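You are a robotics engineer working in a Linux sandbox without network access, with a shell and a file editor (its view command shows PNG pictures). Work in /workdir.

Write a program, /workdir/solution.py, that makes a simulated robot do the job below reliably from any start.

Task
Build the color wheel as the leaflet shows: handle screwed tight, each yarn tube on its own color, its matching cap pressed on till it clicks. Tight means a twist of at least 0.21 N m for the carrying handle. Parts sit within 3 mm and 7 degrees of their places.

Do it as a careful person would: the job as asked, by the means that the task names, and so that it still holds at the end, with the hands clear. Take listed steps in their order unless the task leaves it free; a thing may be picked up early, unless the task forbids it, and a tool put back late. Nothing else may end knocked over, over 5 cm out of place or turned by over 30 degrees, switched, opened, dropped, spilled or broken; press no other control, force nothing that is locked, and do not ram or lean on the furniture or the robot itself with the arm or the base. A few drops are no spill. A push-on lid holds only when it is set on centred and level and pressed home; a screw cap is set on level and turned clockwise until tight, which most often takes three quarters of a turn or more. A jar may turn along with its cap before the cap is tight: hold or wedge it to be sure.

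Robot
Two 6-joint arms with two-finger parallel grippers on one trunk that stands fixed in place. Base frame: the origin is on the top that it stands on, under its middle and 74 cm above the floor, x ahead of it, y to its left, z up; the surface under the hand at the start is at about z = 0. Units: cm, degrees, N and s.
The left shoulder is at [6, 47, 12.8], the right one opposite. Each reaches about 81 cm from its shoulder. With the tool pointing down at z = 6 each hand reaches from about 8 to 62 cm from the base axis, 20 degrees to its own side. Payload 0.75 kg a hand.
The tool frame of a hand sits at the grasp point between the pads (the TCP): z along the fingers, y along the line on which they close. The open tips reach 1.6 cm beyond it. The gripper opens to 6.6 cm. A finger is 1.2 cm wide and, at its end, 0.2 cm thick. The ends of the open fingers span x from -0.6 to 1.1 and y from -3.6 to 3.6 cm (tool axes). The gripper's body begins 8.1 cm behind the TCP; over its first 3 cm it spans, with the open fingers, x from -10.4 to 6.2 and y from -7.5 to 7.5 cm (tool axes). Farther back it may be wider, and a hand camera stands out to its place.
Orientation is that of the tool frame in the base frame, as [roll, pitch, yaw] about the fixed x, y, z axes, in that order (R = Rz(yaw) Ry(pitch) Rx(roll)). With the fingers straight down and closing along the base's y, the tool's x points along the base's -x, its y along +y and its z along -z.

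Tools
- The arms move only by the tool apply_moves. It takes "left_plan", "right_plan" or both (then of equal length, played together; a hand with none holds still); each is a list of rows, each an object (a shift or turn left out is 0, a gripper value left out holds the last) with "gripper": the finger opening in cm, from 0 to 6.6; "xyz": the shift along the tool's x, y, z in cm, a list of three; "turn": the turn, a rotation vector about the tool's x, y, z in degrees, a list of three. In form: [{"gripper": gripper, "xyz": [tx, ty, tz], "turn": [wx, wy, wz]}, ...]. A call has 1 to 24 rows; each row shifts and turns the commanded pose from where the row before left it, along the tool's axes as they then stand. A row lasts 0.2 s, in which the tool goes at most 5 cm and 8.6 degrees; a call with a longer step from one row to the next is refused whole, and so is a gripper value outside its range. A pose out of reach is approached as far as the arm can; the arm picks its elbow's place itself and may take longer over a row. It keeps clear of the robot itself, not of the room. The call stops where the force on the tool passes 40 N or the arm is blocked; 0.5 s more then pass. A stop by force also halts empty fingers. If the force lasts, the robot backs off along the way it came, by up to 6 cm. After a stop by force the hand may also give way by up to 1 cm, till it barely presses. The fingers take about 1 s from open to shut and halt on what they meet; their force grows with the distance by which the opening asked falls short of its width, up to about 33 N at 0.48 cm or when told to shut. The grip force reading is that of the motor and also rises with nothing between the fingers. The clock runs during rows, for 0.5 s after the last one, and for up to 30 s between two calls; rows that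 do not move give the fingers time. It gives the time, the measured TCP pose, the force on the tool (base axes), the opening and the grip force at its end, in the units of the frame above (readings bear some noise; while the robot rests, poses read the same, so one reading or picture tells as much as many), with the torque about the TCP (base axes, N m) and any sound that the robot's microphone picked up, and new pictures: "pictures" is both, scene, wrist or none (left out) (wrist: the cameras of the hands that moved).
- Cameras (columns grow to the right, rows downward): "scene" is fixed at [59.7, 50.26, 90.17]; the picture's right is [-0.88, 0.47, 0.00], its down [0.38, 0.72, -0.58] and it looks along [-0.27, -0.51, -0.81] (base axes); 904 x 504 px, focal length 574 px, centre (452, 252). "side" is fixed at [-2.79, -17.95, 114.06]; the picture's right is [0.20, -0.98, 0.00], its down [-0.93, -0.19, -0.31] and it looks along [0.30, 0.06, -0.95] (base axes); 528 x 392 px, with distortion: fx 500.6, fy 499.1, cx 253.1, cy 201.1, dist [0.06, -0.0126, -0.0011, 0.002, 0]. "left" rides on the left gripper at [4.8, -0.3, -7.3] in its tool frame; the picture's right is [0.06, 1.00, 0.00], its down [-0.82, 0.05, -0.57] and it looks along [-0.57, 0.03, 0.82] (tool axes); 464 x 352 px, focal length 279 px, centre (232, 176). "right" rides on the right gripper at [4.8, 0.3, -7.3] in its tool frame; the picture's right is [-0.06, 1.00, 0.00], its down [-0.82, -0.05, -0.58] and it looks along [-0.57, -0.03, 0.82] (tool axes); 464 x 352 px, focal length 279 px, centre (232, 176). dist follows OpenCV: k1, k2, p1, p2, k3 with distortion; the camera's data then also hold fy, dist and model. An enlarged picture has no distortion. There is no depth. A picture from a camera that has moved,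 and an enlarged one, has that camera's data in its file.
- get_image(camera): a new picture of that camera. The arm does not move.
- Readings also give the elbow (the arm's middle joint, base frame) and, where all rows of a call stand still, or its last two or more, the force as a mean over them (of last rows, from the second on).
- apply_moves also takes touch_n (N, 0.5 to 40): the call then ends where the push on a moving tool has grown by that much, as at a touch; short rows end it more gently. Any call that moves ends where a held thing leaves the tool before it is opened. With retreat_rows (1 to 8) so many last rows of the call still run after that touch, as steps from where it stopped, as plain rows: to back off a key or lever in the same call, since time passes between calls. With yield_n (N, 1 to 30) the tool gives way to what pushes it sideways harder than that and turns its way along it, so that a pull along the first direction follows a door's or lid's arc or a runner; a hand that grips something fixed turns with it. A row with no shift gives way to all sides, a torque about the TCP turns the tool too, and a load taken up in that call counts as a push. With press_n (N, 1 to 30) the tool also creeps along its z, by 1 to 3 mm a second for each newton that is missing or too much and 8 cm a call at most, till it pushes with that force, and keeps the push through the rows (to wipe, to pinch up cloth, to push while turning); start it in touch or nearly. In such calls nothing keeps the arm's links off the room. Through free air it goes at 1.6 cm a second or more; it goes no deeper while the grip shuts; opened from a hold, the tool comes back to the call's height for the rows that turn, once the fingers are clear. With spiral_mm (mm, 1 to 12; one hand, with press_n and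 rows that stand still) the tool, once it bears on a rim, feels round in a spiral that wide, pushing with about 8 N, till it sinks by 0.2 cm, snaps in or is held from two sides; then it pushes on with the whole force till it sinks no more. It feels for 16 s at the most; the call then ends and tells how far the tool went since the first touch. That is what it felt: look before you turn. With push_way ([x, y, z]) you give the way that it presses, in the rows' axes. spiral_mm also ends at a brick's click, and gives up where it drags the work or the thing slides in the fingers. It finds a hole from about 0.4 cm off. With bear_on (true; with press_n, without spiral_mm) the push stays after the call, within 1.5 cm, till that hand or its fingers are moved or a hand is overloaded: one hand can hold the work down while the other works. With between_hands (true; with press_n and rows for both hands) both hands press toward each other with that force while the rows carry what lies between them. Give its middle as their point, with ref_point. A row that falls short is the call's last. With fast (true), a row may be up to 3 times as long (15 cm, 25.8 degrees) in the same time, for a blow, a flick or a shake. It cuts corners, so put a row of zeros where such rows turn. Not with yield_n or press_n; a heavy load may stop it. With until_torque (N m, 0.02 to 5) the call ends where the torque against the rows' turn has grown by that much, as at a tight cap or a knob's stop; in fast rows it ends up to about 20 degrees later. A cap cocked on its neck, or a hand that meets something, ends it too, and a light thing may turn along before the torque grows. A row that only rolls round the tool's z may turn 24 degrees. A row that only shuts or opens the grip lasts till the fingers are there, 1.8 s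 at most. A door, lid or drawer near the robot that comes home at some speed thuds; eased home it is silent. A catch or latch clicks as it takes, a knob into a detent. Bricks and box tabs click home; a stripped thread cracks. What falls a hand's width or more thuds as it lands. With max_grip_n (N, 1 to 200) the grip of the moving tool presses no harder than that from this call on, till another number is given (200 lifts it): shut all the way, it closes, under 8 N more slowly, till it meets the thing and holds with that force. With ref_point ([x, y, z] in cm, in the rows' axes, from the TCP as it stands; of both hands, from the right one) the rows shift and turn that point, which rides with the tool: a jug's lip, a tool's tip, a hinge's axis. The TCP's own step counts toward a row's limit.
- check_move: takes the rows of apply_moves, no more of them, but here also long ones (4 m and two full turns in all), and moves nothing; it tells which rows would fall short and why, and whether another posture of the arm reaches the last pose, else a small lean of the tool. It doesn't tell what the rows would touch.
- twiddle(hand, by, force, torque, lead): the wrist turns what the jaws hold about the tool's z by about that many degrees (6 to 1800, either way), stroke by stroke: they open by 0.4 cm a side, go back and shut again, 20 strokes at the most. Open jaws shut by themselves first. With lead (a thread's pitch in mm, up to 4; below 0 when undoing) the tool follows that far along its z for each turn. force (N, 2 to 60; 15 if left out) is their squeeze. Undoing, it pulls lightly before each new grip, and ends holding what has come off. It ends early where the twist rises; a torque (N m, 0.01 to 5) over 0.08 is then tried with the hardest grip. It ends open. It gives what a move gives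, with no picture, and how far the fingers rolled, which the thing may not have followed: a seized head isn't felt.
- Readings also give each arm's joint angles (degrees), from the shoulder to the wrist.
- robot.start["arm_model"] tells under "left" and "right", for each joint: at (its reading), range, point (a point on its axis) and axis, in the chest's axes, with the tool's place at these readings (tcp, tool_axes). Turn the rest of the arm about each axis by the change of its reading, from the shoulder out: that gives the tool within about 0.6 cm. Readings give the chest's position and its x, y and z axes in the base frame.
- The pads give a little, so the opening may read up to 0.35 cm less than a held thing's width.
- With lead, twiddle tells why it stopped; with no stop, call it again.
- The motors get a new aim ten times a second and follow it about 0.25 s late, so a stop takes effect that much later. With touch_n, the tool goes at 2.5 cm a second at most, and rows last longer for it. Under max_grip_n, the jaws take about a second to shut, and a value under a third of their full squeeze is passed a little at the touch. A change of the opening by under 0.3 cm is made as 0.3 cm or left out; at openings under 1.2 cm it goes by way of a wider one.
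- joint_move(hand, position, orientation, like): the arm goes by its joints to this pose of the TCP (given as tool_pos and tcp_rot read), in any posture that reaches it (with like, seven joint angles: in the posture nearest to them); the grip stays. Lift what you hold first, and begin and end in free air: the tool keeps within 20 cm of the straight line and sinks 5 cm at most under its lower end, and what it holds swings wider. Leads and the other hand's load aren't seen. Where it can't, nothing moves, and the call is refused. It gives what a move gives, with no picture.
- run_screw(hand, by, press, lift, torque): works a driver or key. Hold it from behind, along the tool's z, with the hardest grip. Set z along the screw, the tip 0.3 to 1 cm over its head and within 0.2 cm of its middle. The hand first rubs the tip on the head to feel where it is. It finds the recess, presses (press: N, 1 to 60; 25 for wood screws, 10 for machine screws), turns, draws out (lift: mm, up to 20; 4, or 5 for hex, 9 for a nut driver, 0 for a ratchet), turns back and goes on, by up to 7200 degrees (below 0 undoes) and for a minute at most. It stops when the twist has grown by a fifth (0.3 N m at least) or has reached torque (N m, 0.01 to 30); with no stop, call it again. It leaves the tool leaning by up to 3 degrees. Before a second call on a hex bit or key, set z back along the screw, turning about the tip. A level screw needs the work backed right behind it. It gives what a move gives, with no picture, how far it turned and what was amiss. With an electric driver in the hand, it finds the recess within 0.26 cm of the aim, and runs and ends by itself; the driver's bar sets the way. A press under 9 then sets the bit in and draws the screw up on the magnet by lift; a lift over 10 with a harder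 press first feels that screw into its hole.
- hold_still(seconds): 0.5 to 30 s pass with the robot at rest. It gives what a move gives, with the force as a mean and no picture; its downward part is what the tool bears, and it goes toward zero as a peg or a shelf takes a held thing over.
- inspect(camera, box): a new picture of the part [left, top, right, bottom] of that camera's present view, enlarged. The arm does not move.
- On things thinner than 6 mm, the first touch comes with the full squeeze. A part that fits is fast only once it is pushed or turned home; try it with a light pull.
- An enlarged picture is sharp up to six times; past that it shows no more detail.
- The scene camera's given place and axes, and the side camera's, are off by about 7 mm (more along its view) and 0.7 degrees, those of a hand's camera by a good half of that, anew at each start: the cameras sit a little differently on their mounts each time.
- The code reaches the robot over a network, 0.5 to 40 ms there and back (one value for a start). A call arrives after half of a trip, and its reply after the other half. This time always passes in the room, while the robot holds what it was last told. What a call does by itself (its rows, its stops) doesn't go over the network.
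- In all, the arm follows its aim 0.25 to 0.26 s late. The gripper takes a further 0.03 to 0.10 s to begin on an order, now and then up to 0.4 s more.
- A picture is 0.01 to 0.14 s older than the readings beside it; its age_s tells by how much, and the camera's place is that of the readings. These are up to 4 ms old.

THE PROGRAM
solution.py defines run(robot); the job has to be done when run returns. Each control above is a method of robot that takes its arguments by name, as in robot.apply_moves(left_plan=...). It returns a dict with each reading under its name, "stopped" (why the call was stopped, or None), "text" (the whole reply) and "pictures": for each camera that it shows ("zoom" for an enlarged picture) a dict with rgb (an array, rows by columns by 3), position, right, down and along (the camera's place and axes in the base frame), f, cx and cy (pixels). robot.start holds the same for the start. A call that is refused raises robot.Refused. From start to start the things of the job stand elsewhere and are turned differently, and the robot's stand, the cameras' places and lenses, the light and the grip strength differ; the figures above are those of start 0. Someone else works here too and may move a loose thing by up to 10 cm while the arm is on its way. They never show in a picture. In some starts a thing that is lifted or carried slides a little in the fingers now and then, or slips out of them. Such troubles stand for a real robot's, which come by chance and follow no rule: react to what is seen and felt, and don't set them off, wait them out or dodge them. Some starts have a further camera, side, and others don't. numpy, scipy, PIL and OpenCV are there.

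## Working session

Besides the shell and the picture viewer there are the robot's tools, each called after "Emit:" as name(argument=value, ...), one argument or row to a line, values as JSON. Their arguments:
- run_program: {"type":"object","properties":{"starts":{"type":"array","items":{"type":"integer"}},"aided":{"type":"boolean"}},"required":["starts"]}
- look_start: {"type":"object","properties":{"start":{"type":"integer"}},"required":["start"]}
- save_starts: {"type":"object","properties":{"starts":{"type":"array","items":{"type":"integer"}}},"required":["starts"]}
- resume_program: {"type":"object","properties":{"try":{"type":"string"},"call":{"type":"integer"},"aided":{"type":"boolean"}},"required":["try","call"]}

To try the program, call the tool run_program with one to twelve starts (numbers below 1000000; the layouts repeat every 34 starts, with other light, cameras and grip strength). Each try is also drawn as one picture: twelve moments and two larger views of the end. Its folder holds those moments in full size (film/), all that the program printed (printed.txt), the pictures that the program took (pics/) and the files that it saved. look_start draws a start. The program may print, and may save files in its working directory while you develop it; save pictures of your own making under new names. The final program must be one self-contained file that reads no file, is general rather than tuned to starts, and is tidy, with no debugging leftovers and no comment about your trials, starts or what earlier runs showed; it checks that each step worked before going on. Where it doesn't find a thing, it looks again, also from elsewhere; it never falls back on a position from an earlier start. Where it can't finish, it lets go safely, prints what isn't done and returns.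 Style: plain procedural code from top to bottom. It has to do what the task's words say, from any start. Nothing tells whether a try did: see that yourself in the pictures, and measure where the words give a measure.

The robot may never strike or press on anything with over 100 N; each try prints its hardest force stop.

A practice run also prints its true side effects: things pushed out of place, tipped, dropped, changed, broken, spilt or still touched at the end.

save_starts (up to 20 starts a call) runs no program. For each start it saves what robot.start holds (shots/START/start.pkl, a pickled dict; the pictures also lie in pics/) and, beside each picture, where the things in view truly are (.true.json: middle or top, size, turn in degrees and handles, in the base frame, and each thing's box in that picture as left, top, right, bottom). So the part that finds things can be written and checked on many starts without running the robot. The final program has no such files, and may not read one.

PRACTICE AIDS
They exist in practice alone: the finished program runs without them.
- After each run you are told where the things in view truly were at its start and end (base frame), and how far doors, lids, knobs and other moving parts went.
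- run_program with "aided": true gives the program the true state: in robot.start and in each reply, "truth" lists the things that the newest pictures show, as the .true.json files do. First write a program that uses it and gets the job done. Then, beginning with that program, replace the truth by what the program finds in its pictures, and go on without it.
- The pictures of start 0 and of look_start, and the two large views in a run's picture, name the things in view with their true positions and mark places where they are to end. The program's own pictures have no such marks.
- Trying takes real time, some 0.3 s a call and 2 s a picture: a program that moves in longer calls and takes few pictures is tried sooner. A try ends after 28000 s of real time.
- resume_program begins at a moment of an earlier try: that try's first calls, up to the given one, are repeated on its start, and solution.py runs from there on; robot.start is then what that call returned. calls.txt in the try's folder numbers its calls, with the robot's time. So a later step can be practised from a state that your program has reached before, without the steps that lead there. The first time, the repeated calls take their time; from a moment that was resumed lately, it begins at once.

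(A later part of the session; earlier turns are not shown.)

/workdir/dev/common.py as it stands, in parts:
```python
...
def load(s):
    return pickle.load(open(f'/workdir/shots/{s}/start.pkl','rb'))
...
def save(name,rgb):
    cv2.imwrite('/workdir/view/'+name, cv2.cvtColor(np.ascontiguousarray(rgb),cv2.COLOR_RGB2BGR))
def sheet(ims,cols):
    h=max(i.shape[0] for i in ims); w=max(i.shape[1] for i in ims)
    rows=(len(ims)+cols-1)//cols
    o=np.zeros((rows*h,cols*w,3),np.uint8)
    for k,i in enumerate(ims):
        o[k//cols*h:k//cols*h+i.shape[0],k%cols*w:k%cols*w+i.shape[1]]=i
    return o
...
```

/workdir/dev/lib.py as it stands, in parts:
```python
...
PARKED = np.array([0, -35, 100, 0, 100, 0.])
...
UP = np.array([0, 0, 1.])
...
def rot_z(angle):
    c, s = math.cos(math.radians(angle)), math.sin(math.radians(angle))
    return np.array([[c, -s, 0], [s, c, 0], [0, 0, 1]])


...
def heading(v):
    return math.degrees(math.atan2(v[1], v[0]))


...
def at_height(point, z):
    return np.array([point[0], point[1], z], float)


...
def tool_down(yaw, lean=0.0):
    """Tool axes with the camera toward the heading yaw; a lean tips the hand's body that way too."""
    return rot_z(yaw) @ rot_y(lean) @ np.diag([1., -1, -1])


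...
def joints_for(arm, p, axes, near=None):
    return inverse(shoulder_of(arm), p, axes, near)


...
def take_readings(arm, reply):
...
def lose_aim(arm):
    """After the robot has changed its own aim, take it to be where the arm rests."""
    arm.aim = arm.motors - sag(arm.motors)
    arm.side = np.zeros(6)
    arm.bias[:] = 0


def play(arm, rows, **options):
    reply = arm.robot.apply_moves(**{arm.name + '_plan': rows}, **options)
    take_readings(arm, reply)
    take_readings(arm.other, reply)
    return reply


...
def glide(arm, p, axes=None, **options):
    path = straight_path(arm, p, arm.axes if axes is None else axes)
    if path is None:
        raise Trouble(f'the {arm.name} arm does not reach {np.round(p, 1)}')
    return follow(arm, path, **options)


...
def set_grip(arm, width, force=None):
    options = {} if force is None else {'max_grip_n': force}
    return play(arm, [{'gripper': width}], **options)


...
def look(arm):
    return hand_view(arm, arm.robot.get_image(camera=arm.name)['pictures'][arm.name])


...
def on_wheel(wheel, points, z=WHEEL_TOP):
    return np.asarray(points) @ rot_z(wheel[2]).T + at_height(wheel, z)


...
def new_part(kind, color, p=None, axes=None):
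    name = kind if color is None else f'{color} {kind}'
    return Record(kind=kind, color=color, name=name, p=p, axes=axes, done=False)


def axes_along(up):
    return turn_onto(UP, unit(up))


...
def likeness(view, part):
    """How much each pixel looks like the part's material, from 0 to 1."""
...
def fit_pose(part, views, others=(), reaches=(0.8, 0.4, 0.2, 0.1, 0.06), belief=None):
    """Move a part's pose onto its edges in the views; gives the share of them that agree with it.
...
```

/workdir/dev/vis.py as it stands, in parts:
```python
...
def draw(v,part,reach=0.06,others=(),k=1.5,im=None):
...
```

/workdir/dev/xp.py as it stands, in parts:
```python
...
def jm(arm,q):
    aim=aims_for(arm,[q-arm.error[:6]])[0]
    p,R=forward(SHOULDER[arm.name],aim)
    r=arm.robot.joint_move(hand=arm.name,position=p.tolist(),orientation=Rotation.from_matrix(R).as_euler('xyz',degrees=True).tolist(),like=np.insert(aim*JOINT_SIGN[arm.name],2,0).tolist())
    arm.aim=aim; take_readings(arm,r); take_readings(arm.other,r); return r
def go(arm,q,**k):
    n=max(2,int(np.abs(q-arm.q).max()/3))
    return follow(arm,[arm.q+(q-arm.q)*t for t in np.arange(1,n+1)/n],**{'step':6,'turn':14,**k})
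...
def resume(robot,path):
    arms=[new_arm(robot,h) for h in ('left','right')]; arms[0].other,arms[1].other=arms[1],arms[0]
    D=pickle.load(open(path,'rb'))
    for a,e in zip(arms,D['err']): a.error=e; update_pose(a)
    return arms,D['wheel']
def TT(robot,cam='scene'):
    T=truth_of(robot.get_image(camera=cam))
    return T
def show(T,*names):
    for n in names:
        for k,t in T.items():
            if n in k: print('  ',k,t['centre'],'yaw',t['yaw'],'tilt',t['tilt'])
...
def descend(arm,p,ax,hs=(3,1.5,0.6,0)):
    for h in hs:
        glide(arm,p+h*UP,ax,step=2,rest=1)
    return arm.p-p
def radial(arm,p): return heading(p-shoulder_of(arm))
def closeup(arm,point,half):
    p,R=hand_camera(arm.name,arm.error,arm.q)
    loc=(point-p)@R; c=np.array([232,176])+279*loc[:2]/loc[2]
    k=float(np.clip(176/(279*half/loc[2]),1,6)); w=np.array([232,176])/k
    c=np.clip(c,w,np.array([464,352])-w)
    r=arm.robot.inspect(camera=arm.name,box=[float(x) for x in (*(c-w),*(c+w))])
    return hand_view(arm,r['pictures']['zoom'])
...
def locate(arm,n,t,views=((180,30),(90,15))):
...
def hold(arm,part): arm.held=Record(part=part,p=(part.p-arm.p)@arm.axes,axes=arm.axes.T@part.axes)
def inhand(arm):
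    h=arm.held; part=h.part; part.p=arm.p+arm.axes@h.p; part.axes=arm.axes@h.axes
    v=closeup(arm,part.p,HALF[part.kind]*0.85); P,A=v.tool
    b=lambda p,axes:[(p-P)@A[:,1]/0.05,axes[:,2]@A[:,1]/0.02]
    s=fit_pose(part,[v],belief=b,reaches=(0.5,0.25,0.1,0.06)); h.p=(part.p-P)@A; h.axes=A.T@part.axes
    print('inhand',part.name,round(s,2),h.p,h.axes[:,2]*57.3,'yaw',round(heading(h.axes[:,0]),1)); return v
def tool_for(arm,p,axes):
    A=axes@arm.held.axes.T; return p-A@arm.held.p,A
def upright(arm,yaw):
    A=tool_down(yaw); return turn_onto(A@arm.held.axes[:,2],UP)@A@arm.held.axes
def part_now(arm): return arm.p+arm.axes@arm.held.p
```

Emit:
resume_program(
  try="009_start6",
  call=96,
  aided=true,
)

```text
start 6: the program ran to its end; ended at 161 s after 40 calls; force stops 0; side effects: wheel handle is still touched; picture: runs/011_start6/film.png
truly, at the start (base frame, cm): color wheel base middle [24.8, -6.1, 4.3], turned -6.0 degrees; long spacer middle [21.8, -25.6, 2.9], turned -21.0 degrees; tube guide plate middle [27.1, -42.5, 2.4], turned -66.0 degrees; red yarn tube middle [27.6, 35.8, 5.6], turned 62.0 degrees; orange yarn tube middle [27.0, 11.9, 5.6], turned -115.0 degrees; yellow yarn tube middle [46.3, 30.2, 5.6], turned 84.0 degrees; green yarn tube middle [51.9, 19.7, 1.2], turned -88.0 degrees; blue yarn tube middle [21.5, 14.4, 5.6], turned -60.0 degrees; purple yarn tube middle [44.6, 11.9, 5.6], turned 153.0 degrees; carrying handle middle [31.2, -25.5, 2.3], turned -128.0 degrees; red tube cap middle [36.4, 37.7, 1.6], turned -23.0 degrees; orange tube cap middle [32.2, 30.3, 1.6], turned 86.0 degrees; yellow tube cap middle [44.0, 38.2, 1.6], turned -88.0 degrees; green tube cap middle [20.3, 38.7, 1.3], turned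 -142.0 degrees; blue tube cap middle [37.0, 10.4, 1.3], turned -110.0 degrees; purple tube cap middle [23.6, 30.2, 1.6], turned -101.0 degrees
truly, at the end (base frame, cm): color wheel base middle [24.8, -6.1, 4.3], turned -6.0 degrees; tube guide plate middle [24.7, -6.1, 6.2], turned -66.0 degrees; red yarn tube middle [27.6, 35.8, 5.6], turned 62.0 degrees; orange yarn tube middle [27.0, 11.9, 5.6], turned -115.0 degrees; yellow yarn tube middle [46.3, 30.2, 5.6], turned 84.0 degrees; green yarn tube middle [51.9, 19.7, 1.2], turned -88.0 degrees; blue yarn tube middle [21.5, 14.4, 5.6], turned -60.0 degrees; purple yarn tube middle [44.6, 11.9, 5.6], turned 153.0 degrees; carrying handle middle [24.8, -6.1, 10.9], turned 146.0 degrees; red tube cap middle [36.4, 37.7, 1.6], turned -23.0 degrees; orange tube cap middle [32.2, 30.3, 1.6], turned 86.0 degrees; yellow tube cap middle [44.0, 38.2, 1.6], turned -88.0 degrees; green tube cap middle [20.3, 38.7, 1.3], turned -142.0 degrees; blue tube cap middle [37.0, 10.4, 1.3], turned -110.0 degrees; purple tube cap middle [23.6, 30.2, 1.6], turned -101.0 degrees; wheel parts board middle [33.3, -37.0, 0.8], turned -90.0 degrees
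[  25.34   14.75  112.31   77.36   46.38 -112.07] [ 43.68  15.88  90.81  -4.24 102.85  -7.72]
inhand handle 0.54 [-0.05  0.    0.45] [-48.21  -0.32 -30.97] yaw -152.0
3 [ 0.07 -0.05  2.87] [1.26 0.97 2.63]
1 [ 0.05 -0.04  0.94] [ 1.68 -0.02  2.65]
0.3 [-0.07 -0.02  0.13] [ 0.28 -0.43  2.57]
0 [-0.01  0.01  0.05] [1.84 0.35 2.  ]
-0.3 [0.01 0.02 0.02] [ 0.3  -0.6   4.89]
   carrying handle [42.2, -13.8, 3.3] yaw -110.0 tilt 0
located carrying handle 0.61 [ 42.04 -14.21   3.07] [ 0. -0.  1.]
w 3.02
inhand handle 0.85 [-0.23 -0.    3.52] [ -0.27   0.01 -57.3 ] yaw -42.9
inhand handle 0.63 [-0.22 -0.    3.52] [ -0.42  -0.01 -57.3 ] yaw -42.9
2 [-0.16 -0.06 12.59] [0.47 1.35 2.41]  | 
1.5 [ 0.01 -0.11 11.79] [0.72 2.28 2.11]  | 
1.2 [ 0.15 -0.05 11.7 ] [-2.27 -5.72 -1.46]  | 
0.9 [-0.01 -0.07 11.33] [0.86 1.54 2.08]  | 
0.6 [-0.07 -0.08 11.14] [0.65 1.68 2.37]  | 
0.3 [-0.05  0.02 10.8 ] [0.25 0.2  2.27]  | 
0 [-0.1   0.01 10.69] [-0.58 -0.52  7.87]  | 
   carrying handle [24.8, -6.1, 11.0] yaw -36.0 tilt 0
[ 65.03  18.71  81.32   0.56  80.14 -90.51]
[-0.02  0.07 10.67] [-0.6  0.  10.5] [ 0.   -0.04  0.12] -46.9  | 
   carrying handle [24.8, -6.1, 11.0] yaw -79.0 tilt 0
   color wheel base [24.8, -6.1, 4.3] yaw -6.0 tilt 0
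[ 0.08  0.05 10.64] [-2.6 -4.3  7.3] [0.28 0.09 0.12] -1.5  | 
   carrying handle [24.8, -6.1, 11.0] yaw -125.0 tilt 0
   color wheel base [24.8, -6.1, 4.3] yaw -6.0 tilt 0
[ 0.14 -0.   10.62] [-1.3 -1.9 10.5] [-0.07  0.27  0.1 ] 43.4  | 
   carrying handle [24.8, -6.1, 10.9] yaw -170.0 tilt 0
   color wheel base [24.8, -6.1, 4.3] yaw -6.0 tilt 0
[ 0.13 -0.09 10.61] [-1.3 -3.7  8.4] [ 0.16 -0.05  0.12] 88.4  | 
   carrying handle [24.8, -6.1, 10.9] yaw 146.0 tilt 0
   color wheel base [24.8, -6.1, 4.3] yaw -6.0 tilt 0
dict_keys(['stopped', 'text', 'time_s', 'left_tool_pos', 'left_tcp_rot', 'left_contact_force', 'left_wrist_torque', 'left_gripper_width', 'left_grip_force', 'left_joint angles', 'left_elbow', 'right_tool_pos', 'right_tcp_rot', 'right_contact_force', 'right_wrist_torque', 'right_gripper_width', 'right_grip_force', 'right_joint angles', 'right_elbow', "right joints allow a turn about the tool's z of", 'chest position', 'chest axes', 'truth', 'pictures'])
```

```bash
cd /workdir; tail -1 runs/011_start6/calls.txt; cat >> dev/xp.py <<'EOF'
def brief(r):
    skip=('left_','right_','chest','time_s','truth')
    t=r['text']; head=t.split('time_s')[0][:500]
    return head+' | '+' '.join(l[:200] for l in t.split('\n')[1:] if not l.startswith(skip) and 'joints allow' not in l)[:300]
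EOF
cat > solution.py <<'EOF'
import sys; sys.path.insert(0,'/workdir/dev')
from xp import *
def run(robot):
    arms,wheel=resume(robot,'/workdir/runs/009_start6/cal.pkl'); L,R=arms
    W=at_height(wheel,0)
    for k in range(4):
        r=robot.twiddle(hand='right',by=720,force=20,torque=0.3,lead=1.25); take_readings(R,r)
        print(r['time_s'],R.p-W,R.force,R.torque,R.q[5].round(1),R.width,brief(r)); show(TT(robot),'handle','base','plate')
        if r['stopped']: break
    print(r['text'][:300]); print({k:v for k,v in r.items() if k not in('text','truth','pictures') and not k.startswith(('left_','right_'))})
    set_grip(R,0,200)
    for k in range(8):
        r=play(R,[{'turn':[0,0,3]}]*2+[{},{}]); print(R.force,R.torque,R.q[5].round(1),brief(r)); show(TT(robot),'handle','base')
EOF
```

```text
136 160.9 s get_image
```

Emit:
resume_program(
  try="011_start6",
  call=136,
  aided=true,
)

```text
start 6: the program ran to its end; ended at 264 s after 21 calls; force stops 0; side effects: wheel handle is still touched; picture: runs/012_start6/film.png
truly, at the start (base frame, cm): color wheel base middle [24.8, -6.1, 4.3], turned -6.0 degrees; long spacer middle [21.8, -25.6, 2.9], turned -21.0 degrees; tube guide plate middle [27.1, -42.5, 2.4], turned -66.0 degrees; red yarn tube middle [27.6, 35.8, 5.6], turned 62.0 degrees; orange yarn tube middle [27.0, 11.9, 5.6], turned -115.0 degrees; yellow yarn tube middle [46.3, 30.2, 5.6], turned 84.0 degrees; green yarn tube middle [51.9, 19.7, 1.2], turned -88.0 degrees; blue yarn tube middle [21.5, 14.4, 5.6], turned -60.0 degrees; purple yarn tube middle [44.6, 11.9, 5.6], turned 153.0 degrees; carrying handle middle [31.2, -25.5, 2.3], turned -128.0 degrees; red tube cap middle [36.4, 37.7, 1.6], turned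 -23.0 degrees; orange tube cap middle [32.2, 30.3, 1.6], turned 86.0 degrees; yellow tube cap middle [44.0, 38.2, 1.6], turned -88.0 degrees; green tube cap middle [20.3, 38.7, 1.3], turned -142.0 degrees; blue tube cap middle [37.0, 10.4, 1.3], turned -110.0 degrees; purple tube cap middle [23.6, 30.2, 1.6], turned -101.0 degrees
truly, at the end (base frame, cm): color wheel base middle [24.8, -6.1, 4.3], turned -6.0 degrees; tube guide plate middle [24.7, -6.1, 6.2], turned -66.0 degrees; red yarn tube middle [27.6, 35.8, 5.6], turned 62.0 degrees; orange yarn tube middle [27.0, 11.9, 5.6], turned -115.0 degrees; yellow yarn tube middle [46.3, 30.2, 5.6], turned 84.0 degrees; green yarn tube middle [51.9, 19.7, 1.2], turned -88.0 degrees; blue yarn tube middle [21.5, 14.4, 5.6], turned -60.0 degrees; purple yarn tube middle [44.6, 11.9, 5.6], turned 153.0 degrees; carrying handle middle [24.8, -6.1, 10.9], turned 71.0 degrees; red tube cap middle [36.4, 37.7, 1.6], turned -23.0 degrees; orange tube cap middle [32.2, 30.3, 1.6], turned 86.0 degrees; yellow tube cap middle [44.0, 38.2, 1.6], turned -88.0 degrees; green tube cap middle [20.3, 38.7, 1.3], turned -142.0 degrees; blue tube cap middle [37.0, 10.4, 1.3], turned -110.0 degrees; purple tube cap middle [23.6, 30.2, 1.6], turned -101.0 degrees; wheel parts board middle [33.3, -37.0, 0.8], turned -90.0 degrees
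0.23 -0.09 13.49] [0.12 0.83 2.41] [0.   0.05 0.16] 177.9 6.55  | fingers rolled: 63.0 strokes: 4
   carrying handle [24.8, -6.1, 10.9] yaw 85.0 tilt 0
   color wheel base [24.8, -6.1, 4.3] yaw -6.0 tilt 0
   tube guide plate [24.7, -6.1, 6.2] yaw -66.0 tilt 0
252.2 [ 0.06 -0.08 13.29] [-1.  -0.3  0.1] [-0.06 -0.2   0.18] 177.9 3.02  | fingers rolled: 14.0 strokes: 3 stopped: the arm has no room for the strokes
   carrying handle [24.8, -6.1, 10.9] yaw 72.0 tilt 0
   color wheel base [24.8, -6.1, 4.3] yaw -6.0 tilt 0
   tube guide plate [24.7, -6.1, 6.2] yaw -66.0 tilt 0
time_s: 252.2
left_tool_pos: [25.76, 47.29, 33.97]
left_tcp_rot: [179.8, 14.8, -179.6]
left_contact_force: [0.1, 0.2, -0.1]
left_wrist_torque: [-0.03, -0.02, -0.02]
left_gripper_width: 6.61
left_grip_force: 0.1
left_joint angles: [-0.6, -35.5, 0.0, 100.7, -0.2, 100.0, -0.3]
left_elbow: [-6.6, 46.88,
{'stopped': 'the arm has no room for the strokes', 'time_s': 252.2, 'chest position': [-0.0, -0.0, 12.83], 'chest axes': [[1.0, 0.0, 0.0], [0.0, 1.0, 0.0], [0.0, 0.0, 1.0]], 'fingers rolled': 14.0, 'strokes': 3}
[-1.  -0.1  1. ] [-0.02 -0.32  0.14] 177.9  | right hand out of reach, approached as far as the arm can: row 1 (row 1: joint 6 at its end (1 is at the shoulder); short by 0.1 cm and 3.0 degrees)
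   carrying handle [24.8, -6.1, 10.9] yaw 72.0 tilt 0
   color wheel base [24.8, -6.1, 4.3] yaw -6.0 tilt 0
[-0.8   2.    0.35] [-0.13 -0.57  0.15] 177.9  | 
   carrying handle [24.8, -6.1, 10.9] yaw 72.0 tilt 0
   color wheel base [24.8, -6.1, 4.3] yaw -6.0 tilt 0
[-0.77  4.04  0.3 ] [-0.25 -0.55  0.19] 177.9  | 
   carrying handle [24.8, -6.1, 10.9] yaw 72.0 tilt 0
   color wheel base [24.8, -6.1, 4.3] yaw -6.0 tilt 0
[-1.56  5.16  0.37] [-0.27 -0.57  0.04] 177.9  | 
   carrying handle [24.8, -6.1, 10.9] yaw 71.0 tilt 0
   color wheel base [24.8, -6.1, 4.3] yaw -6.0 tilt 0
[-3.71  2.52  0.02] [-0.19 -0.61  0.15] 177.8  | 
   carrying handle [24.8, -6.1, 10.9] yaw 71.0 tilt 0
   color wheel base [24.8, -6.1, 4.3] yaw -6.0 tilt 0
[-4.07  4.51  0.42] [-0.22 -0.56  0.08] 177.8  | 
   carrying handle [24.8, -6.1, 10.9] yaw 71.0 tilt 0
   color wheel base [24.8, -6.1, 4.3] yaw -6.0 tilt 0
[-2.42  7.66  2.78] [-0.32 -0.6   0.14] 177.8  | 
   carrying handle [24.8, -6.1, 10.9] yaw 71.0 tilt 0
   color wheel base [24.8, -6.1, 4.3] yaw -6.0 tilt 0
[-2.56  8.86  3.35] [-0.29 -0.68  0.07] 177.8  | 
   carrying handle [24.8, -6.1, 10.9] yaw 71.0 tilt 0
   color wheel base [24.8, -6.1, 4.3] yaw -6.0 tilt 0
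```

```bash
cd /workdir; head -12 runs/012_start6/printed.txt | cut -c1-300; tail -22 runs/012_start6/calls.txt | head -9
```

```text
222.7 [ 0.23 -0.09 13.49] [0.12 0.83 2.41] [0.   0.05 0.16] 177.9 6.55  | fingers rolled: 63.0 strokes: 4
   carrying handle [24.8, -6.1, 10.9] yaw 85.0 tilt 0
   color wheel base [24.8, -6.1, 4.3] yaw -6.0 tilt 0
   tube guide plate [24.7, -6.1, 6.2] yaw -66.0 tilt 0
252.2 [ 0.06 -0.08 13.29] [-1.  -0.3  0.1] [-0.06 -0.2   0.18] 177.9 3.02  | fingers rolled: 14.0 strokes: 3 stopped: the arm has no room for the strokes
   carrying handle [24.8, -6.1, 10.9] yaw 72.0 tilt 0
   color wheel base [24.8, -6.1, 4.3] yaw -6.0 tilt 0
   tube guide plate [24.7, -6.1, 6.2] yaw -66.0 tilt 0
time_s: 252.2
left_tool_pos: [25.76, 47.29, 33.97]
left_tcp_rot: [179.8, 14.8, -179.6]
left_contact_force: [0.1, 0.2, -0.1]
136 160.8 s get_image
137 222.7 s twiddle
138 222.7 s get_image
139 252.2 s twiddle
140 252.3 s get_image
141 253.0 s apply_moves
142 253.8 s apply_moves
143 253.8 s get_image
144 255.2 s apply_moves
```

```bash
cd /workdir; cat > solution.py <<'EOF'
import sys; sys.path.insert(0,'/workdir/dev')
from xp import *
def run(robot):
    arms,wheel=resume(robot,'/workdir/runs/009_start6/cal.pkl'); L,R=arms
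    W=at_height(wheel,0); set_grip(R,4.4); lose_aim(R); p=W+[0,0,14.0]; jm(R,joints_for(R,p+2*UP,R.axes))
    ax=tool_down(radial(R,W)+180+120); go(R,joints_for(R,p+2*UP,ax)); descend(R,p,ax,(1,0)); r=set_grip(R,0,200); print(R.width,r['right_grip_force'],R.force,R.torque)
    for k in range(26):
        r=play(R,[{'turn':[0,0,3 if k>2 else 10]}]*2+[{}]); T=TT(robot); print(R.force,R.torque,R.q[5].round(1),R.width,T['carrying handle']['yaw'],T['carrying handle']['centre'][2],T['color wheel base']['yaw'],brief(r))
        if R.torque[2]>1.2: break
EOF
```

```text
(no output)
```

Emit:
resume_program(
  try="011_start6",
  call=136,
  aided=true,
)

```text
start 6: the program ran to its end; ended at 201 s after 58 calls; force stops 0; side effects: wheel handle is still touched; picture: runs/013_start6/film.png
truly, at the start (base frame, cm): color wheel base middle [24.8, -6.1, 4.3], turned -6.0 degrees; long spacer middle [21.8, -25.6, 2.9], turned -21.0 degrees; tube guide plate middle [27.1, -42.5, 2.4], turned -66.0 degrees; red yarn tube middle [27.6, 35.8, 5.6], turned 62.0 degrees; orange yarn tube middle [27.0, 11.9, 5.6], turned -115.0 degrees; yellow yarn tube middle [46.3, 30.2, 5.6], turned 84.0 degrees; green yarn tube middle [51.9, 19.7, 1.2], turned -88.0 degrees; blue yarn tube middle [21.5, 14.4, 5.6], turned -60.0 degrees; purple yarn tube middle [44.6, 11.9, 5.6], turned 153.0 degrees; carrying handle middle [31.2, -25.5, 2.3], turned -128.0 degrees; red tube cap middle [36.4, 37.7, 1.6], turned -23.0 degrees; orange tube cap middle [32.2, 30.3, 1.6], turned 86.0 degrees; yellow tube cap middle [44.0, 38.2, 1.6], turned -88.0 degrees; green tube cap middle [20.3, 38.7, 1.3], turned -142.0 degrees; blue tube cap middle [37.0, 10.4, 1.3], turned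 -110.0 degrees; purple tube cap middle [23.6, 30.2, 1.6], turned -101.0 degrees
truly, at the end (base frame, cm): color wheel base middle [24.8, -6.1, 4.3], turned -6.0 degrees; tube guide plate middle [24.7, -6.1, 6.2], turned -66.0 degrees; red yarn tube middle [27.6, 35.8, 5.6], turned 62.0 degrees; orange yarn tube middle [27.0, 11.9, 5.6], turned -115.0 degrees; yellow yarn tube middle [46.3, 30.2, 5.6], turned 84.0 degrees; green yarn tube middle [51.9, 19.7, 1.2], turned -88.0 degrees; blue yarn tube middle [21.5, 14.4, 5.6], turned -60.0 degrees; purple yarn tube middle [44.6, 11.9, 5.6], turned 153.0 degrees; carrying handle middle [24.8, -6.1, 10.9], turned -51.0 degrees; red tube cap middle [36.4, 37.7, 1.6], turned -23.0 degrees; orange tube cap middle [32.2, 30.3, 1.6], turned 86.0 degrees; yellow tube cap middle [44.0, 38.2, 1.6], turned -88.0 degrees; green tube cap middle [20.3, 38.7, 1.3], turned -142.0 degrees; blue tube cap middle [37.0, 10.4, 1.3], turned -110.0 degrees; purple tube cap middle [23.6, 30.2, 1.6], turned -101.0 degrees; wheel parts board middle [33.3, -37.0, 0.8], turned -90.0 degrees
3.02 33.3 [1.02 0.32 4.86] [-0.08  0.06  0.04]
[-1.1 -5.8  1.4] [ 0.18 -0.07  0.13] -100.2 3.02 127.0 10.9 -6.0  | 
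[ 0.1 -2.1  2.4] [ 0.09 -0.05  0.12] -80.3 3.02 107.0 10.9 -6.0  | 
[2.8 2.9 9.1] [-0.39  0.17  0.11] -60.4 3.02 87.0 10.9 -6.0  | 
[ 1.3 -1.3  3.4] [-0.09  0.13  0.1 ] -54.2 3.02 81.0 10.9 -6.0  | 
[1.5 1.3 4.8] [-0.15  0.1   0.14] -48.3 3.02 75.0 10.9 -6.0  | 
[2.8 2.2 8.2] [-0.21  0.14  0.15] -42.2 3.02 69.0 10.9 -6.0  | 
[ 1.3 -0.8  6.7] [-0.19  0.09  0.15] -36.4 3.04 63.0 10.9 -6.0  | 
[ 1.2 -1.3  6.1] [-0.12  0.15  0.16] -30.3 3.04 57.0 10.9 -6.0  | 
[ 1.2 -1.4  5.7] [-0.07  0.04  0.18] -24.2 3.04 51.0 10.9 -6.0  | 
[ 0.9 -1.2  6.6] [-0.14  0.07  0.12] -18.5 3.04 45.0 10.9 -6.0  | 
[ 0.5 -0.3  6.3] [-0.11  0.05  0.13] -12.7 3.04 40.0 10.9 -6.0  | 
[2.3 2.5 5.9] [-0.06  0.04  0.16] -6.7 3.04 34.0 10.9 -6.0  | 
[2.4 1.9 6.1] [-0.09  0.07  0.1 ] -0.6 3.04 28.0 10.9 -6.0  | 
[ 0.3 -1.3  4.3] [ 0.03 -0.01  0.16] 5.5 3.04 22.0 10.9 -6.0  | 
[ 1.3 -1.1  6.1] [-0.09  0.07  0.16] 11.6 3.04 15.0 10.9 -6.0  | 
[-0.2 -1.9  4.4] [ 0.05 -0.02  0.17] 17.4 3.04 10.0 10.9 -6.0  | 
[-0.3 -4.1  2.9] [0.24 0.15 0.11] 24.1 3.04 3.0 10.9 -6.0  | 
[1.3 1.4 5.3] [0.13 0.14 0.1 ] 29.7 3.04 -3.0 10.9 -6.0  | 
[-1.2 -2.4  3.9] [0.25 0.15 0.1 ] 35.9 3.04 -9.0 10.9 -6.0  | 
[-0.7 -3.2  2.7] [0.34 0.15 0.13] 41.9 3.04 -15.0 10.9 -6.0  | 
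[ 1.7 -0.8  4.7] [0.24 0.17 0.1 ] 48.1 3.04 -21.0 10.9 -6.0  | 
[1.5 1.9 5.8] [ 0.02 -0.02  0.12] 53.9 3.04 -27.0 10.9 -6.0  | 
[ 0.  -2.6  3.3] [0.25 0.07 0.14] 60.2 3.04 -33.0 10.9 -6.0  | 
[ 0.9 -1.6  4.6] [ 0.17 -0.07  0.15] 65.7 3.04 -38.0 10.9 -6.0  | 
[ 0.6 -2.7  4.1] [ 0.13 -0.07  0.16] 71.4 3.04 -44.0 10.9 -6.0  | 
[-0.8 -2.9  2.4] [0.39 0.09 0.12] 78.2 3.04 -51.0 10.9 -6.0  |
```

```bash
cd /workdir; cat > solution.py <<'EOF'
import sys; sys.path.insert(0,'/workdir/dev')
from xp import *
def run(robot):
    arms,wheel=resume(robot,'/workdir/runs/009_start6/cal.pkl'); L,R=arms
    W=at_height(wheel,0); set_grip(R,4.4); lose_aim(R); p=W+[0,0,13.9]; jm(R,joints_for(R,p+2*UP,R.axes))
    for s in range(5):
        ax=tool_down(radial(R,W)+180+150); go(R,joints_for(R,p+1*UP,ax),turn=22); descend(R,p,ax,(0,)); r=set_grip(R,0,200); print(R.width,R.force,R.torque)
        for k in range(5):
            r=play(R,[{'turn':[0,0,10]}]*6,until_torque=0.2); T=TT(robot); print(r['time_s'],R.force,R.torque,R.q[5].round(1),R.width,T['carrying handle']['yaw'],T['carrying handle']['centre'][2],T['color wheel base']['yaw'],brief(r))
            if r['stopped']: break
        if r['stopped']: break
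        R.aim[5]+=300; set_grip(R,4.4); glide(R,p+UP)
    for k in range(16):
        r=play(R,[{'turn':[0,0,3]}]+[{}]*2); T=TT(robot); print(R.force,R.torque,R.q[5].round(1),R.width,T['carrying handle']['yaw'],T['carrying handle']['centre'][2],T['color wheel base']['yaw'],brief(r))
EOF
```

```text
(no output)
```

Emit:
resume_program(
  try="011_start6",
  call=136,
  aided=true,
)

```text
start 6: the program ran to its end; ended at 262 s after 101 calls; force stops 0; side effects: wheel handle is still touched; picture: runs/014_start6/film.png
truly, at the start (base frame, cm): color wheel base middle [24.8, -6.1, 4.3], turned -6.0 degrees; long spacer middle [21.8, -25.6, 2.9], turned -21.0 degrees; tube guide plate middle [27.1, -42.5, 2.4], turned -66.0 degrees; red yarn tube middle [27.6, 35.8, 5.6], turned 62.0 degrees; orange yarn tube middle [27.0, 11.9, 5.6], turned -115.0 degrees; yellow yarn tube middle [46.3, 30.2, 5.6], turned 84.0 degrees; green yarn tube middle [51.9, 19.7, 1.2], turned -88.0 degrees; blue yarn tube middle [21.5, 14.4, 5.6], turned -60.0 degrees; purple yarn tube middle [44.6, 11.9, 5.6], turned 153.0 degrees; carrying handle middle [31.2, -25.5, 2.3], turned -128.0 degrees; red tube cap middle [36.4, 37.7, 1.6], turned -23.0 degrees; orange tube cap middle [32.2, 30.3, 1.6], turned 86.0 degrees; yellow tube cap middle [44.0, 38.2, 1.6], turned -88.0 degrees; green tube cap middle [20.3, 38.7, 1.3], turned -142.0 degrees; blue tube cap middle [37.0, 10.4, 1.3], turned -110.0 degrees; purple tube cap middle [23.6, 30.2, 1.6], turned -101.0 degrees
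truly, at the end (base frame, cm): color wheel base middle [24.8, -6.1, 4.3], turned -6.0 degrees; tube guide plate middle [24.7, -6.1, 6.2], turned -66.0 degrees; red yarn tube middle [27.6, 35.8, 5.6], turned 62.0 degrees; orange yarn tube middle [27.0, 11.9, 5.6], turned -115.0 degrees; yellow yarn tube middle [46.3, 30.2, 5.6], turned 84.0 degrees; green yarn tube middle [51.9, 19.7, 1.2], turned -88.0 degrees; blue yarn tube middle [21.5, 14.4, 5.6], turned -60.0 degrees; purple yarn tube middle [44.6, 11.9, 5.6], turned 153.0 degrees; carrying handle middle [24.8, -6.1, 10.5], turned -64.0 degrees; red tube cap middle [36.4, 37.7, 1.6], turned -23.0 degrees; orange tube cap middle [32.2, 30.3, 1.6], turned 86.0 degrees; yellow tube cap middle [44.0, 38.2, 1.6], turned -88.0 degrees; green tube cap middle [20.3, 38.7, 1.3], turned -142.0 degrees; blue tube cap middle [37.0, 10.4, 1.3], turned -110.0 degrees; purple tube cap middle [23.6, 30.2, 1.6], turned -101.0 degrees; wheel parts board middle [33.3, -37.0, 0.8], turned -90.0 degrees
.0 10.8 -6.0  | 
190.4 [-0.7 -3.6  1.7] [0.09 0.17 0.14] -31.0 3.02 87.0 10.8 -6.0  | 
192.2 [ 0.6 -1.4  3.9] [0.49 0.29 0.11] 28.7 3.02 27.0 10.8 -6.0  | 
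194.0 [-0.1 -2.6  4.8] [0.43 0.   0.09] 89.1 3.02 -33.0 10.7 -6.0  | 
195.8 [-0.7 -3.5  2.1] [0.17 0.03 0.11] 148.5 3.02 -92.0 10.7 -6.0  | 
3.04 [-0.52 -1.5   2.55] [ 0.08  0.03 -0.03]
206.2 [1.1 2.  5.1] [-0.5   0.21  0.1 ] -91.5 3.04 -151.0 10.7 -6.0  | 
208.1 [1.7 5.3 7. ] [-0.23  0.28  0.15] -31.2 3.04 149.0 10.7 -6.0  | 
209.9 [ 0.8 -1.9  1.7] [0.32 0.27 0.14] 28.7 3.04 89.0 10.7 -6.0  | 
211.7 [ 1.1 -1.7  4. ] [ 0.34 -0.11  0.11] 88.5 3.02 29.0 10.6 -6.0  | 
213.5 [0.9 0.4 5.5] [-0.18  0.53  0.14] 148.9 3.02 -31.0 10.6 -6.0  | 
3.02 [-0.26 -2.11  2.98] [ 0.16  0.09 -0.09]
224.1 [1.9 0.2 2.9] [-0.42  0.24  0.14] -91.2 3.02 -90.0 10.6 -6.0  | 
225.9 [-1.  -4.6  1.2] [-0.04  0.24  0.12] -31.6 3.02 -150.0 10.6 -6.0  | 
227.7 [-1.1 -5.2  1.4] [0.27 0.03 0.14] 28.5 3.02 150.0 10.6 -6.0  | 
229.5 [-0.3 -4.3 -0.8] [0.45 0.03 0.06] 89.1 3.02 89.0 10.5 -6.0  | 
231.4 [0.9 0.4 3.4] [-0.06  0.41  0.11] 148.9 3.02 30.0 10.5 -6.0  | 
3.02 [ 0.04 -1.97  2.27] [0.02 0.11 0.1 ]
241.7 [2.7 1.2 6.5] [-0.45  0.29  0.14] -90.2 3.02 -30.0 10.5 -6.0  | 
243.2 [-0.5  1.7  1.6] [ 0.05 -0.14 -0.5 ] -62.3 3.04 -58.0 10.5 -6.0  | stopped in row 4 (right hand): the torque grew by the amount asked; the commanded pose is now the measured one
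[0.78 0.26 2.  ] [-0.14  0.37  0.59] -62.3 3.04 -58.0 10.5 -6.0  | 
[2.82 4.27 4.46] [-0.09  0.15  0.83] -59.6 3.02 -60.0 10.5 -6.0  | 
[ 0.95 -1.19 -0.84] [ 0.09 -0.07  0.73] -56.6 3.02 -61.0 10.5 -6.0  | 
[2.85 4.19 3.75] [-0.22  0.18  0.68] -53.5 3.02 -61.0 10.5 -6.0  | 
[ 1.96  2.95 -0.13] [-0.03  0.1   0.64] -50.6 3.02 -61.0 10.5 -6.0  | 
[2.   1.79 0.69] [-0.12  0.24  0.52] -47.1 3.02 -61.0 10.5 -6.0  | 
[ 2.28  2.76 -0.11] [-0.08  0.09  0.62] -44.4 3.02 -61.0 10.5 -6.0  | 
[2.35 2.88 0.27] [-0.11  0.05  0.7 ] -41.5 3.02 -62.0 10.5 -6.0  | 
[2.46 3.44 0.44] [-0.09  0.04  0.84] -39.0 3.02 -62.0 10.5 -6.0  | 
[2.91 3.33 0.34] [-0.09  0.11  0.89] -36.1 3.02 -62.0 10.5 -6.0  | 
[2.4  3.1  0.81] [-0.11  0.1   0.68] -32.7 3.02 -63.0 10.5 -6.0  | 
[2.23 2.69 0.42] [-0.06  0.06  0.69] -29.6 3.02 -63.0 10.5 -6.0  | 
[ 0.6  -0.13 -2.78] [ 0.16 -0.19  0.64] -26.5 3.02 -63.0 10.5 -6.0  | 
[1.67 2.8  0.28] [-0.1   0.06  0.58] -23.3 3.02 -63.0 10.5 -6.0  | 
[ 1.99  1.04 -1.16] [ 0.05 -0.09  0.58] -20.1 3.02 -63.0 10.5 -6.0  | 
[ 0.01 -1.97 -2.32] [ 0.11 -0.05  0.67] -17.7 3.02 -64.0 10.5 -6.0  |
```

```bash
cd /workdir; head -26 runs/014_start6/printed.txt | cut -c1-260
```

```text
3.02 [-0.57 -0.25  3.78] [-0.18 -0.06 -0.01]
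170.8 [1.6 1.4 5.7] [ 0.1  -0.06  0.11] -91.4 3.02 87.0 10.9 -6.0  | 
172.6 [-1.1 -3.4  2.4] [ 0.08 -0.16  0.13] -31.3 3.02 27.0 10.9 -6.0  | 
174.4 [0.7 2.5 6.3] [0.18 0.32 0.12] 29.0 3.02 -33.0 10.9 -6.0  | 
176.2 [-3.  -3.6  1.4] [ 0.47 -0.08  0.11] 88.8 3.02 -93.0 10.9 -6.0  | 
178.0 [-1.1 -1.   0.9] [0.16 0.16 0.13] 149.1 3.02 -153.0 10.8 -6.0  | 
3.02 [-0.83 -1.26  3.46] [ 0.02 -0.04 -0.12]
188.4 [0.9 0.4 4.9] [-0.25  0.23  0.12] -91.1 3.02 147.0 10.8 -6.0  | 
190.4 [-0.7 -3.6  1.7] [0.09 0.17 0.14] -31.0 3.02 87.0 10.8 -6.0  | 
192.2 [ 0.6 -1.4  3.9] [0.49 0.29 0.11] 28.7 3.02 27.0 10.8 -6.0  | 
194.0 [-0.1 -2.6  4.8] [0.43 0.   0.09] 89.1 3.02 -33.0 10.7 -6.0  | 
195.8 [-0.7 -3.5  2.1] [0.17 0.03 0.11] 148.5 3.02 -92.0 10.7 -6.0  | 
3.04 [-0.52 -1.5   2.55] [ 0.08  0.03 -0.03]
206.2 [1.1 2.  5.1] [-0.5   0.21  0.1 ] -91.5 3.04 -151.0 10.7 -6.0  | 
208.1 [1.7 5.3 7. ] [-0.23  0.28  0.15] -31.2 3.04 149.0 10.7 -6.0  | 
209.9 [ 0.8 -1.9  1.7] [0.32 0.27 0.14] 28.7 3.04 89.0 10.7 -6.0  | 
211.7 [ 1.1 -1.7  4. ] [ 0.34 -0.11  0.11] 88.5 3.02 29.0 10.6 -6.0  | 
213.5 [0.9 0.4 5.5] [-0.18  0.53  0.14] 148.9 3.02 -31.0 10.6 -6.0  | 
3.02 [-0.26 -2.11  2.98] [ 0.16  0.09 -0.09]
224.1 [1.9 0.2 2.9] [-0.42  0.24  0.14] -91.2 3.02 -90.0 10.6 -6.0  | 
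225.9 [-1.  -4.6  1.2] [-0.04  0.24  0.12] -31.6 3.02 -150.0 10.6 -6.0  | 
227.7 [-1.1 -5.2  1.4] [0.27 0.03 0.14] 28.5 3.02 150.0 10.6 -6.0  | 
229.5 [-0.3 -4.3 -0.8] [0.45 0.03 0.06] 89.1 3.02 89.0 10.5 -6.0  | 
231.4 [0.9 0.4 3.4] [-0.06  0.41  0.11] 148.9 3.02 30.0 10.5 -6.0  | 
3.02 [ 0.04 -1.97  2.27] [0.02 0.11 0.1 ]
241.7 [2.7 1.2 6.5] [-0.45  0.29  0.14] -90.2 3.02 -30.0 10.5 -6.0  | 
```

```bash
cd /workdir; tail -1 runs/014_start6/calls.txt; cat > solution.py <<'EOF'
import sys; sys.path.insert(0,'/workdir/dev')
from xp import *
def run(robot):
    arms,wheel=resume(robot,'/workdir/runs/009_start6/cal.pkl'); L,R=arms
    T=pickle.load(open('/workdir/runs/009_start6/cal.pkl','rb'))['T']
    W=at_height(wheel,0); set_grip(R,4.6); lose_aim(R); glide(R,W+22*UP); jm(R,PARKED); jm(L,PARKED)
    t=locate(L,'red yarn tube',T['red yarn tube'])
    ax=tool_down(radial(L,t.p)+180+60); g=t.p+4.5*UP
    go(L,joints_for(L,g+8*UP,ax),grip=4.0); descend(L,g,ax,(3,0)); set_grip(L,0,15); hold(L,t); print('w',L.width)
    glide(L,g+12*UP,ax,rest=1); V=[inhand(L)]
    hole=on_wheel(wheel,[6.2,0,0]); A=upright(L,radial(L,hole)+180+60)
    p,ax=tool_for(L,hole+4.75*UP,A); glide(L,p+9*UP+[0,5,0],ax); glide(L,p+7*UP,ax,rest=1); V.append(inhand(L)); v=look(L); V.append(v)
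    pl=new_part('plate',None,W+6.2*UP,rot_z(wheel[2])); hd=new_part('handle',None,W+10.5*UP,np.eye(3))
    s=fit_pose(pl,[v],others=[t,hd],reaches=(0.4,0.2,0.1,0.06),belief=lambda p,a:[(p[2]-6.2)/0.15,a[0,2]/0.01,a[1,2]/0.01]); print('plate',s,pl.p-W,heading(pl.axes[:,0])-wheel[2])
    pickle.dump(V,open('views.pkl','wb'))
    hole=at_height(pl.p+6.2*pl.axes[:,0],1); p,ax=tool_for(L,hole+4.75*UP,upright(L,radial(L,hole)+180+60))
    for off in ([0,0,0],[0.15,0,0],[0,0.15,0],[-0.15,0,0],[0,-0.15,0],[0.3,0,0],[0,0.3,0]):
        o=np.array(off); glide(L,p+o+6.5*UP,ax); descend(L,p+o+5.2*UP,ax,(0.5,0)); e=part_now(L)-hole
        tt=TT(robot).get('red yarn tube',{}).get('centre')
        r=glide(L,p+o+4*UP,ax,step=0.5,rest=2); print(off,e,tt,'->',part_now(L)-hole,L.force,brief(r))
        glide(L,p+o+6*UP,ax,rest=1); inhand(L)
    p,ax=tool_for(L,hole+4.75*UP,upright(L,radial(L,hole)+180+60))
    for z in (6.5,5.7,5.2,4,2,1,0.6,0.3,0,-0.3,-0.6):
        r=glide(L,p+z*UP,ax,step=1,rest=2); print(z,part_now(L)-hole,L.force,brief(r))
    set_grip(L,3.6); glide(L,p+6*UP,ax,rest=1); show(TT(robot),'red yarn','plate'); closeup(L,hole+8*UP,4)
EOF
```

```text
237 262.4 s get_image
```

Emit:
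resume_program(
  try="014_start6",
  call=237,
  aided=true,
)

```text
start 6: the program ran to its end; ended at 344 s after 82 calls; force stops 0; side effects: none; picture: runs/015_start6/film.png
truly, at the start (base frame, cm): color wheel base middle [24.8, -6.1, 4.3], turned -6.0 degrees; long spacer middle [21.8, -25.6, 2.9], turned -21.0 degrees; tube guide plate middle [27.1, -42.5, 2.4], turned -66.0 degrees; red yarn tube middle [27.6, 35.8, 5.6], turned 62.0 degrees; orange yarn tube middle [27.0, 11.9, 5.6], turned -115.0 degrees; yellow yarn tube middle [46.3, 30.2, 5.6], turned 84.0 degrees; green yarn tube middle [51.9, 19.7, 1.2], turned -88.0 degrees; blue yarn tube middle [21.5, 14.4, 5.6], turned -60.0 degrees; purple yarn tube middle [44.6, 11.9, 5.6], turned 153.0 degrees; carrying handle middle [31.2, -25.5, 2.3], turned -128.0 degrees; red tube cap middle [36.4, 37.7, 1.6], turned -23.0 degrees; orange tube cap middle [32.2, 30.3, 1.6], turned 86.0 degrees; yellow tube cap middle [44.0, 38.2, 1.6], turned -88.0 degrees; green tube cap middle [20.3, 38.7, 1.3], turned -142.0 degrees; blue tube cap middle [37.0, 10.4, 1.3], turned -110.0 degrees; purple tube cap middle [23.6, 30.2, 1.6], turned -101.0 degrees
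truly, at the end (base frame, cm): color wheel base middle [24.8, -6.1, 4.3], turned -6.0 degrees; tube guide plate middle [24.7, -6.1, 6.2], turned -66.0 degrees; red yarn tube middle [21.8, 0.6, 7.0], turned 84.0 degrees; orange yarn tube middle [27.0, 11.9, 5.6], turned -115.0 degrees; yellow yarn tube middle [46.3, 30.2, 5.6], turned 84.0 degrees; green yarn tube middle [51.9, 19.7, 1.2], turned -88.0 degrees; blue yarn tube middle [21.5, 14.4, 5.6], turned -60.0 degrees; purple yarn tube middle [44.6, 11.9, 5.6], turned 153.0 degrees; carrying handle middle [24.8, -6.1, 10.5], turned -64.0 degrees; red tube cap middle [36.4, 37.7, 1.6], turned -23.0 degrees; orange tube cap middle [32.2, 30.3, 1.6], turned 86.0 degrees; yellow tube cap middle [44.0, 38.2, 1.6], turned -88.0 degrees; green tube cap middle [20.3, 38.7, 1.3], turned -142.0 degrees; blue tube cap middle [37.0, 10.4, 1.3], turned -110.0 degrees; purple tube cap middle [23.6, 30.2, 1.6], turned -101.0 degrees; sample tube board middle [33.3, 25.0, 1.3], turned -90.0 degrees
located red yarn tube 0.92 [28.   35.52  5.48] [-0.  0.  1.]
w 2.38
inhand red tube 0.9 [-0.07 -0.05  4.28] [  1.25   0.15 -57.29] yaw 123.1
inhand red tube 0.72 [ 0.05 -0.06  4.61] [ -5.38   0.76 -57.04] yaw 123.3
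plate 0.0 [-0.11 -0.07  6.18] -0.08407161344534586
[0, 0, 0] [ 0.03 -0.07  9.86] [25.5, 0.0, 11.2] -> [-0.01 -0.11  9.1 ] [ 3.01 -9.72  3.09]  | 
inhand red tube 0.63 [ 0.12 -0.06  4.75] [ -9.06   0.54 -56.58] yaw 129.2
[0.15, 0, 0] [0.13 0.06 9.75] [25.7, 0.2, 11.2] -> [-0.04  0.07  8.93] [ 1.05 -2.75 10.58]  | 
inhand red tube 0.57 [ 0.3  -0.09  4.47] [ -8.57   1.62 -56.63] yaw 130.7
[0, 0.15, 0] [-0.3   0.12  9.98] [25.5, 0.3, 11.2] -> [-0.33  0.1   9.18] [  3.42 -10.19   2.99]  | 
inhand red tube 0.58 [ 0.36 -0.11  4.47] [ -9.92   1.88 -56.4 ] yaw 132.7
[-0.15, 0, 0] [-0.39  0.02 10.01] [25.5, 0.2, 11.2] -> [-0.57  0.07  9.17] [ 3.42 -8.93  3.85]  | 
inhand red tube 0.61 [ 0.1  -0.05  4.68] [ -7.56   0.58 -56.8 ] yaw 130.4
[0, -0.15, 0] [-0.02 -0.08  9.91] [25.6, 0.0, 11.3] -> [-0.13 -0.14  8.97] [ 1.63 -4.14 11.6 ]  | 
inhand red tube 0.61 [ 0.33 -0.05  4.52] [-10.24   0.58 -56.38] yaw 134.5
[0.3, 0, 0] [0.1  0.1  9.98] [25.9, 0.2, 11.3] -> [0.05 0.01 9.19] [ 1.64 -3.13 10.71]  | 
inhand red tube 0.59 [ 0.32 -0.04  4.57] [-10.76   0.5  -56.28] yaw 135.7
[0, 0.3, 0] [-0.43  0.31 10.02] [25.4, 0.4, 11.4] -> [-0.14  0.18  9.13] [ 1.75 -5.91 12.08]  | 
inhand red tube 0.4 [0.4  0.03 4.21] [ -7.36  -0.41 -56.82] yaw 134.4
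6.5 [ 0.06 -0.06 11.46] [ 1.33 -2.04 -1.96]  | 
5.7 [ 0.    0.14 10.22] [ 0.75 -0.33  2.53]  | 
5.2 [ 0.06  0.01 10.1 ] [ 3.16 -7.52  1.38]  | 
4 [-0.03  0.02  9.42] [ 1.18 -2.   13.81]  | 
2 [ 0.01 -0.18  8.41] [-2.64  3.48 21.05]  | 
1 [-0.34  0.08  6.34] [-4.61  5.51 19.56]  | 
0.6 [-1.18  0.09  5.15] [-6.74  5.85 16.58]  | 
0.3 [-1.17 -0.16  5.06] [-11.79  17.04  12.48]  | 
0 [-1.21  0.04  4.2 ] [-11.64  10.15  14.55]  | 
-0.3 [ 1.38 -0.53  5.28] [-3.27  3.1   2.8 ]  | 
-0.6 [-0.19 -0.15  4.24] [-2.82  1.98 15.  ]  | 
   red yarn tube [21.8, 0.6, 7.0] yaw 84.0 tilt 90
   tube guide plate [24.7, -6.1, 6.2] yaw -66.0 tilt 0
```

```bash
cd /workdir; head -22 runs/015_start6/printed.txt | cut -c1-260
```

```text
located red yarn tube 0.92 [28.   35.52  5.48] [-0.  0.  1.]
w 2.38
inhand red tube 0.9 [-0.07 -0.05  4.28] [  1.25   0.15 -57.29] yaw 123.1
inhand red tube 0.72 [ 0.05 -0.06  4.61] [ -5.38   0.76 -57.04] yaw 123.3
plate 0.0 [-0.11 -0.07  6.18] -0.08407161344534586
[0, 0, 0] [ 0.03 -0.07  9.86] [25.5, 0.0, 11.2] -> [-0.01 -0.11  9.1 ] [ 3.01 -9.72  3.09]  | 
inhand red tube 0.63 [ 0.12 -0.06  4.75] [ -9.06   0.54 -56.58] yaw 129.2
[0.15, 0, 0] [0.13 0.06 9.75] [25.7, 0.2, 11.2] -> [-0.04  0.07  8.93] [ 1.05 -2.75 10.58]  | 
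inhand red tube 0.57 [ 0.3  -0.09  4.47] [ -8.57   1.62 -56.63] yaw 130.7
[0, 0.15, 0] [-0.3   0.12  9.98] [25.5, 0.3, 11.2] -> [-0.33  0.1   9.18] [  3.42 -10.19   2.99]  | 
inhand red tube 0.58 [ 0.36 -0.11  4.47] [ -9.92   1.88 -56.4 ] yaw 132.7
[-0.15, 0, 0] [-0.39  0.02 10.01] [25.5, 0.2, 11.2] -> [-0.57  0.07  9.17] [ 3.42 -8.93  3.85]  | 
inhand red tube 0.61 [ 0.1  -0.05  4.68] [ -7.56   0.58 -56.8 ] yaw 130.4
[0, -0.15, 0] [-0.02 -0.08  9.91] [25.6, 0.0, 11.3] -> [-0.13 -0.14  8.97] [ 1.63 -4.14 11.6 ]  | 
inhand red tube 0.61 [ 0.33 -0.05  4.52] [-10.24   0.58 -56.38] yaw 134.5
[0.3, 0, 0] [0.1  0.1  9.98] [25.9, 0.2, 11.3] -> [0.05 0.01 9.19] [ 1.64 -3.13 10.71]  | 
inhand red tube 0.59 [ 0.32 -0.04  4.57] [-10.76   0.5  -56.28] yaw 135.7
[0, 0.3, 0] [-0.43  0.31 10.02] [25.4, 0.4, 11.4] -> [-0.14  0.18  9.13] [ 1.75 -5.91 12.08]  | 
inhand red tube 0.4 [0.4  0.03 4.21] [ -7.36  -0.41 -56.82] yaw 134.4
6.5 [ 0.06 -0.06 11.46] [ 1.33 -2.04 -1.96]  | 
5.7 [ 0.    0.14 10.22] [ 0.75 -0.33  2.53]  | 
5.2 [ 0.06  0.01 10.1 ] [ 3.16 -7.52  1.38]  | 
```

```bash
cd /workdir/dev; ls ../runs/015_start6/pics | grep png | tr '\n' ' '; cat > v4.py <<'EOF'
from vis import *
V=pickle.load(open('../runs/015_start6/views.pkl','rb')); ims=[]
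for v,(hp,hz) in zip(V,[([-0.07,-0.05,4.28],[1.25,0.15,-57.3]),([0.05,-0.06,4.61],[-5.38,0.76,-57]),([-0.07,-0.05,4.28],[1.25,0.15,-57.3])]):
    P,A=v.tool; t=new_part('tube','red',P+A@hp,axes_along(A@hz)); ims.append(draw(v,t,0.25))
ims+=[cv2.resize(np.repeat((likeness(v,t)*255).astype(np.uint8)[...,None],3,2),None,fx=1.5,fy=1.5) for v in V]
cm.save('a.png',cm.sheet(ims,3))
EOF
python v4.py
```

```text
274_scene.png 280_zoom.png 282_zoom.png 289_zoom.png 292_zoom.png 293_left.png 297_scene.png 300_zoom.png 304_scene.png 307_zoom.png 311_scene.png 314_zoom.png 318_scene.png 321_zoom.png 325_scene.png 328_zoom.png 332_scene.png 335_zoom.png 339_scene.png 342_zoom.png 357_scene.png 358_zoom.png 
```

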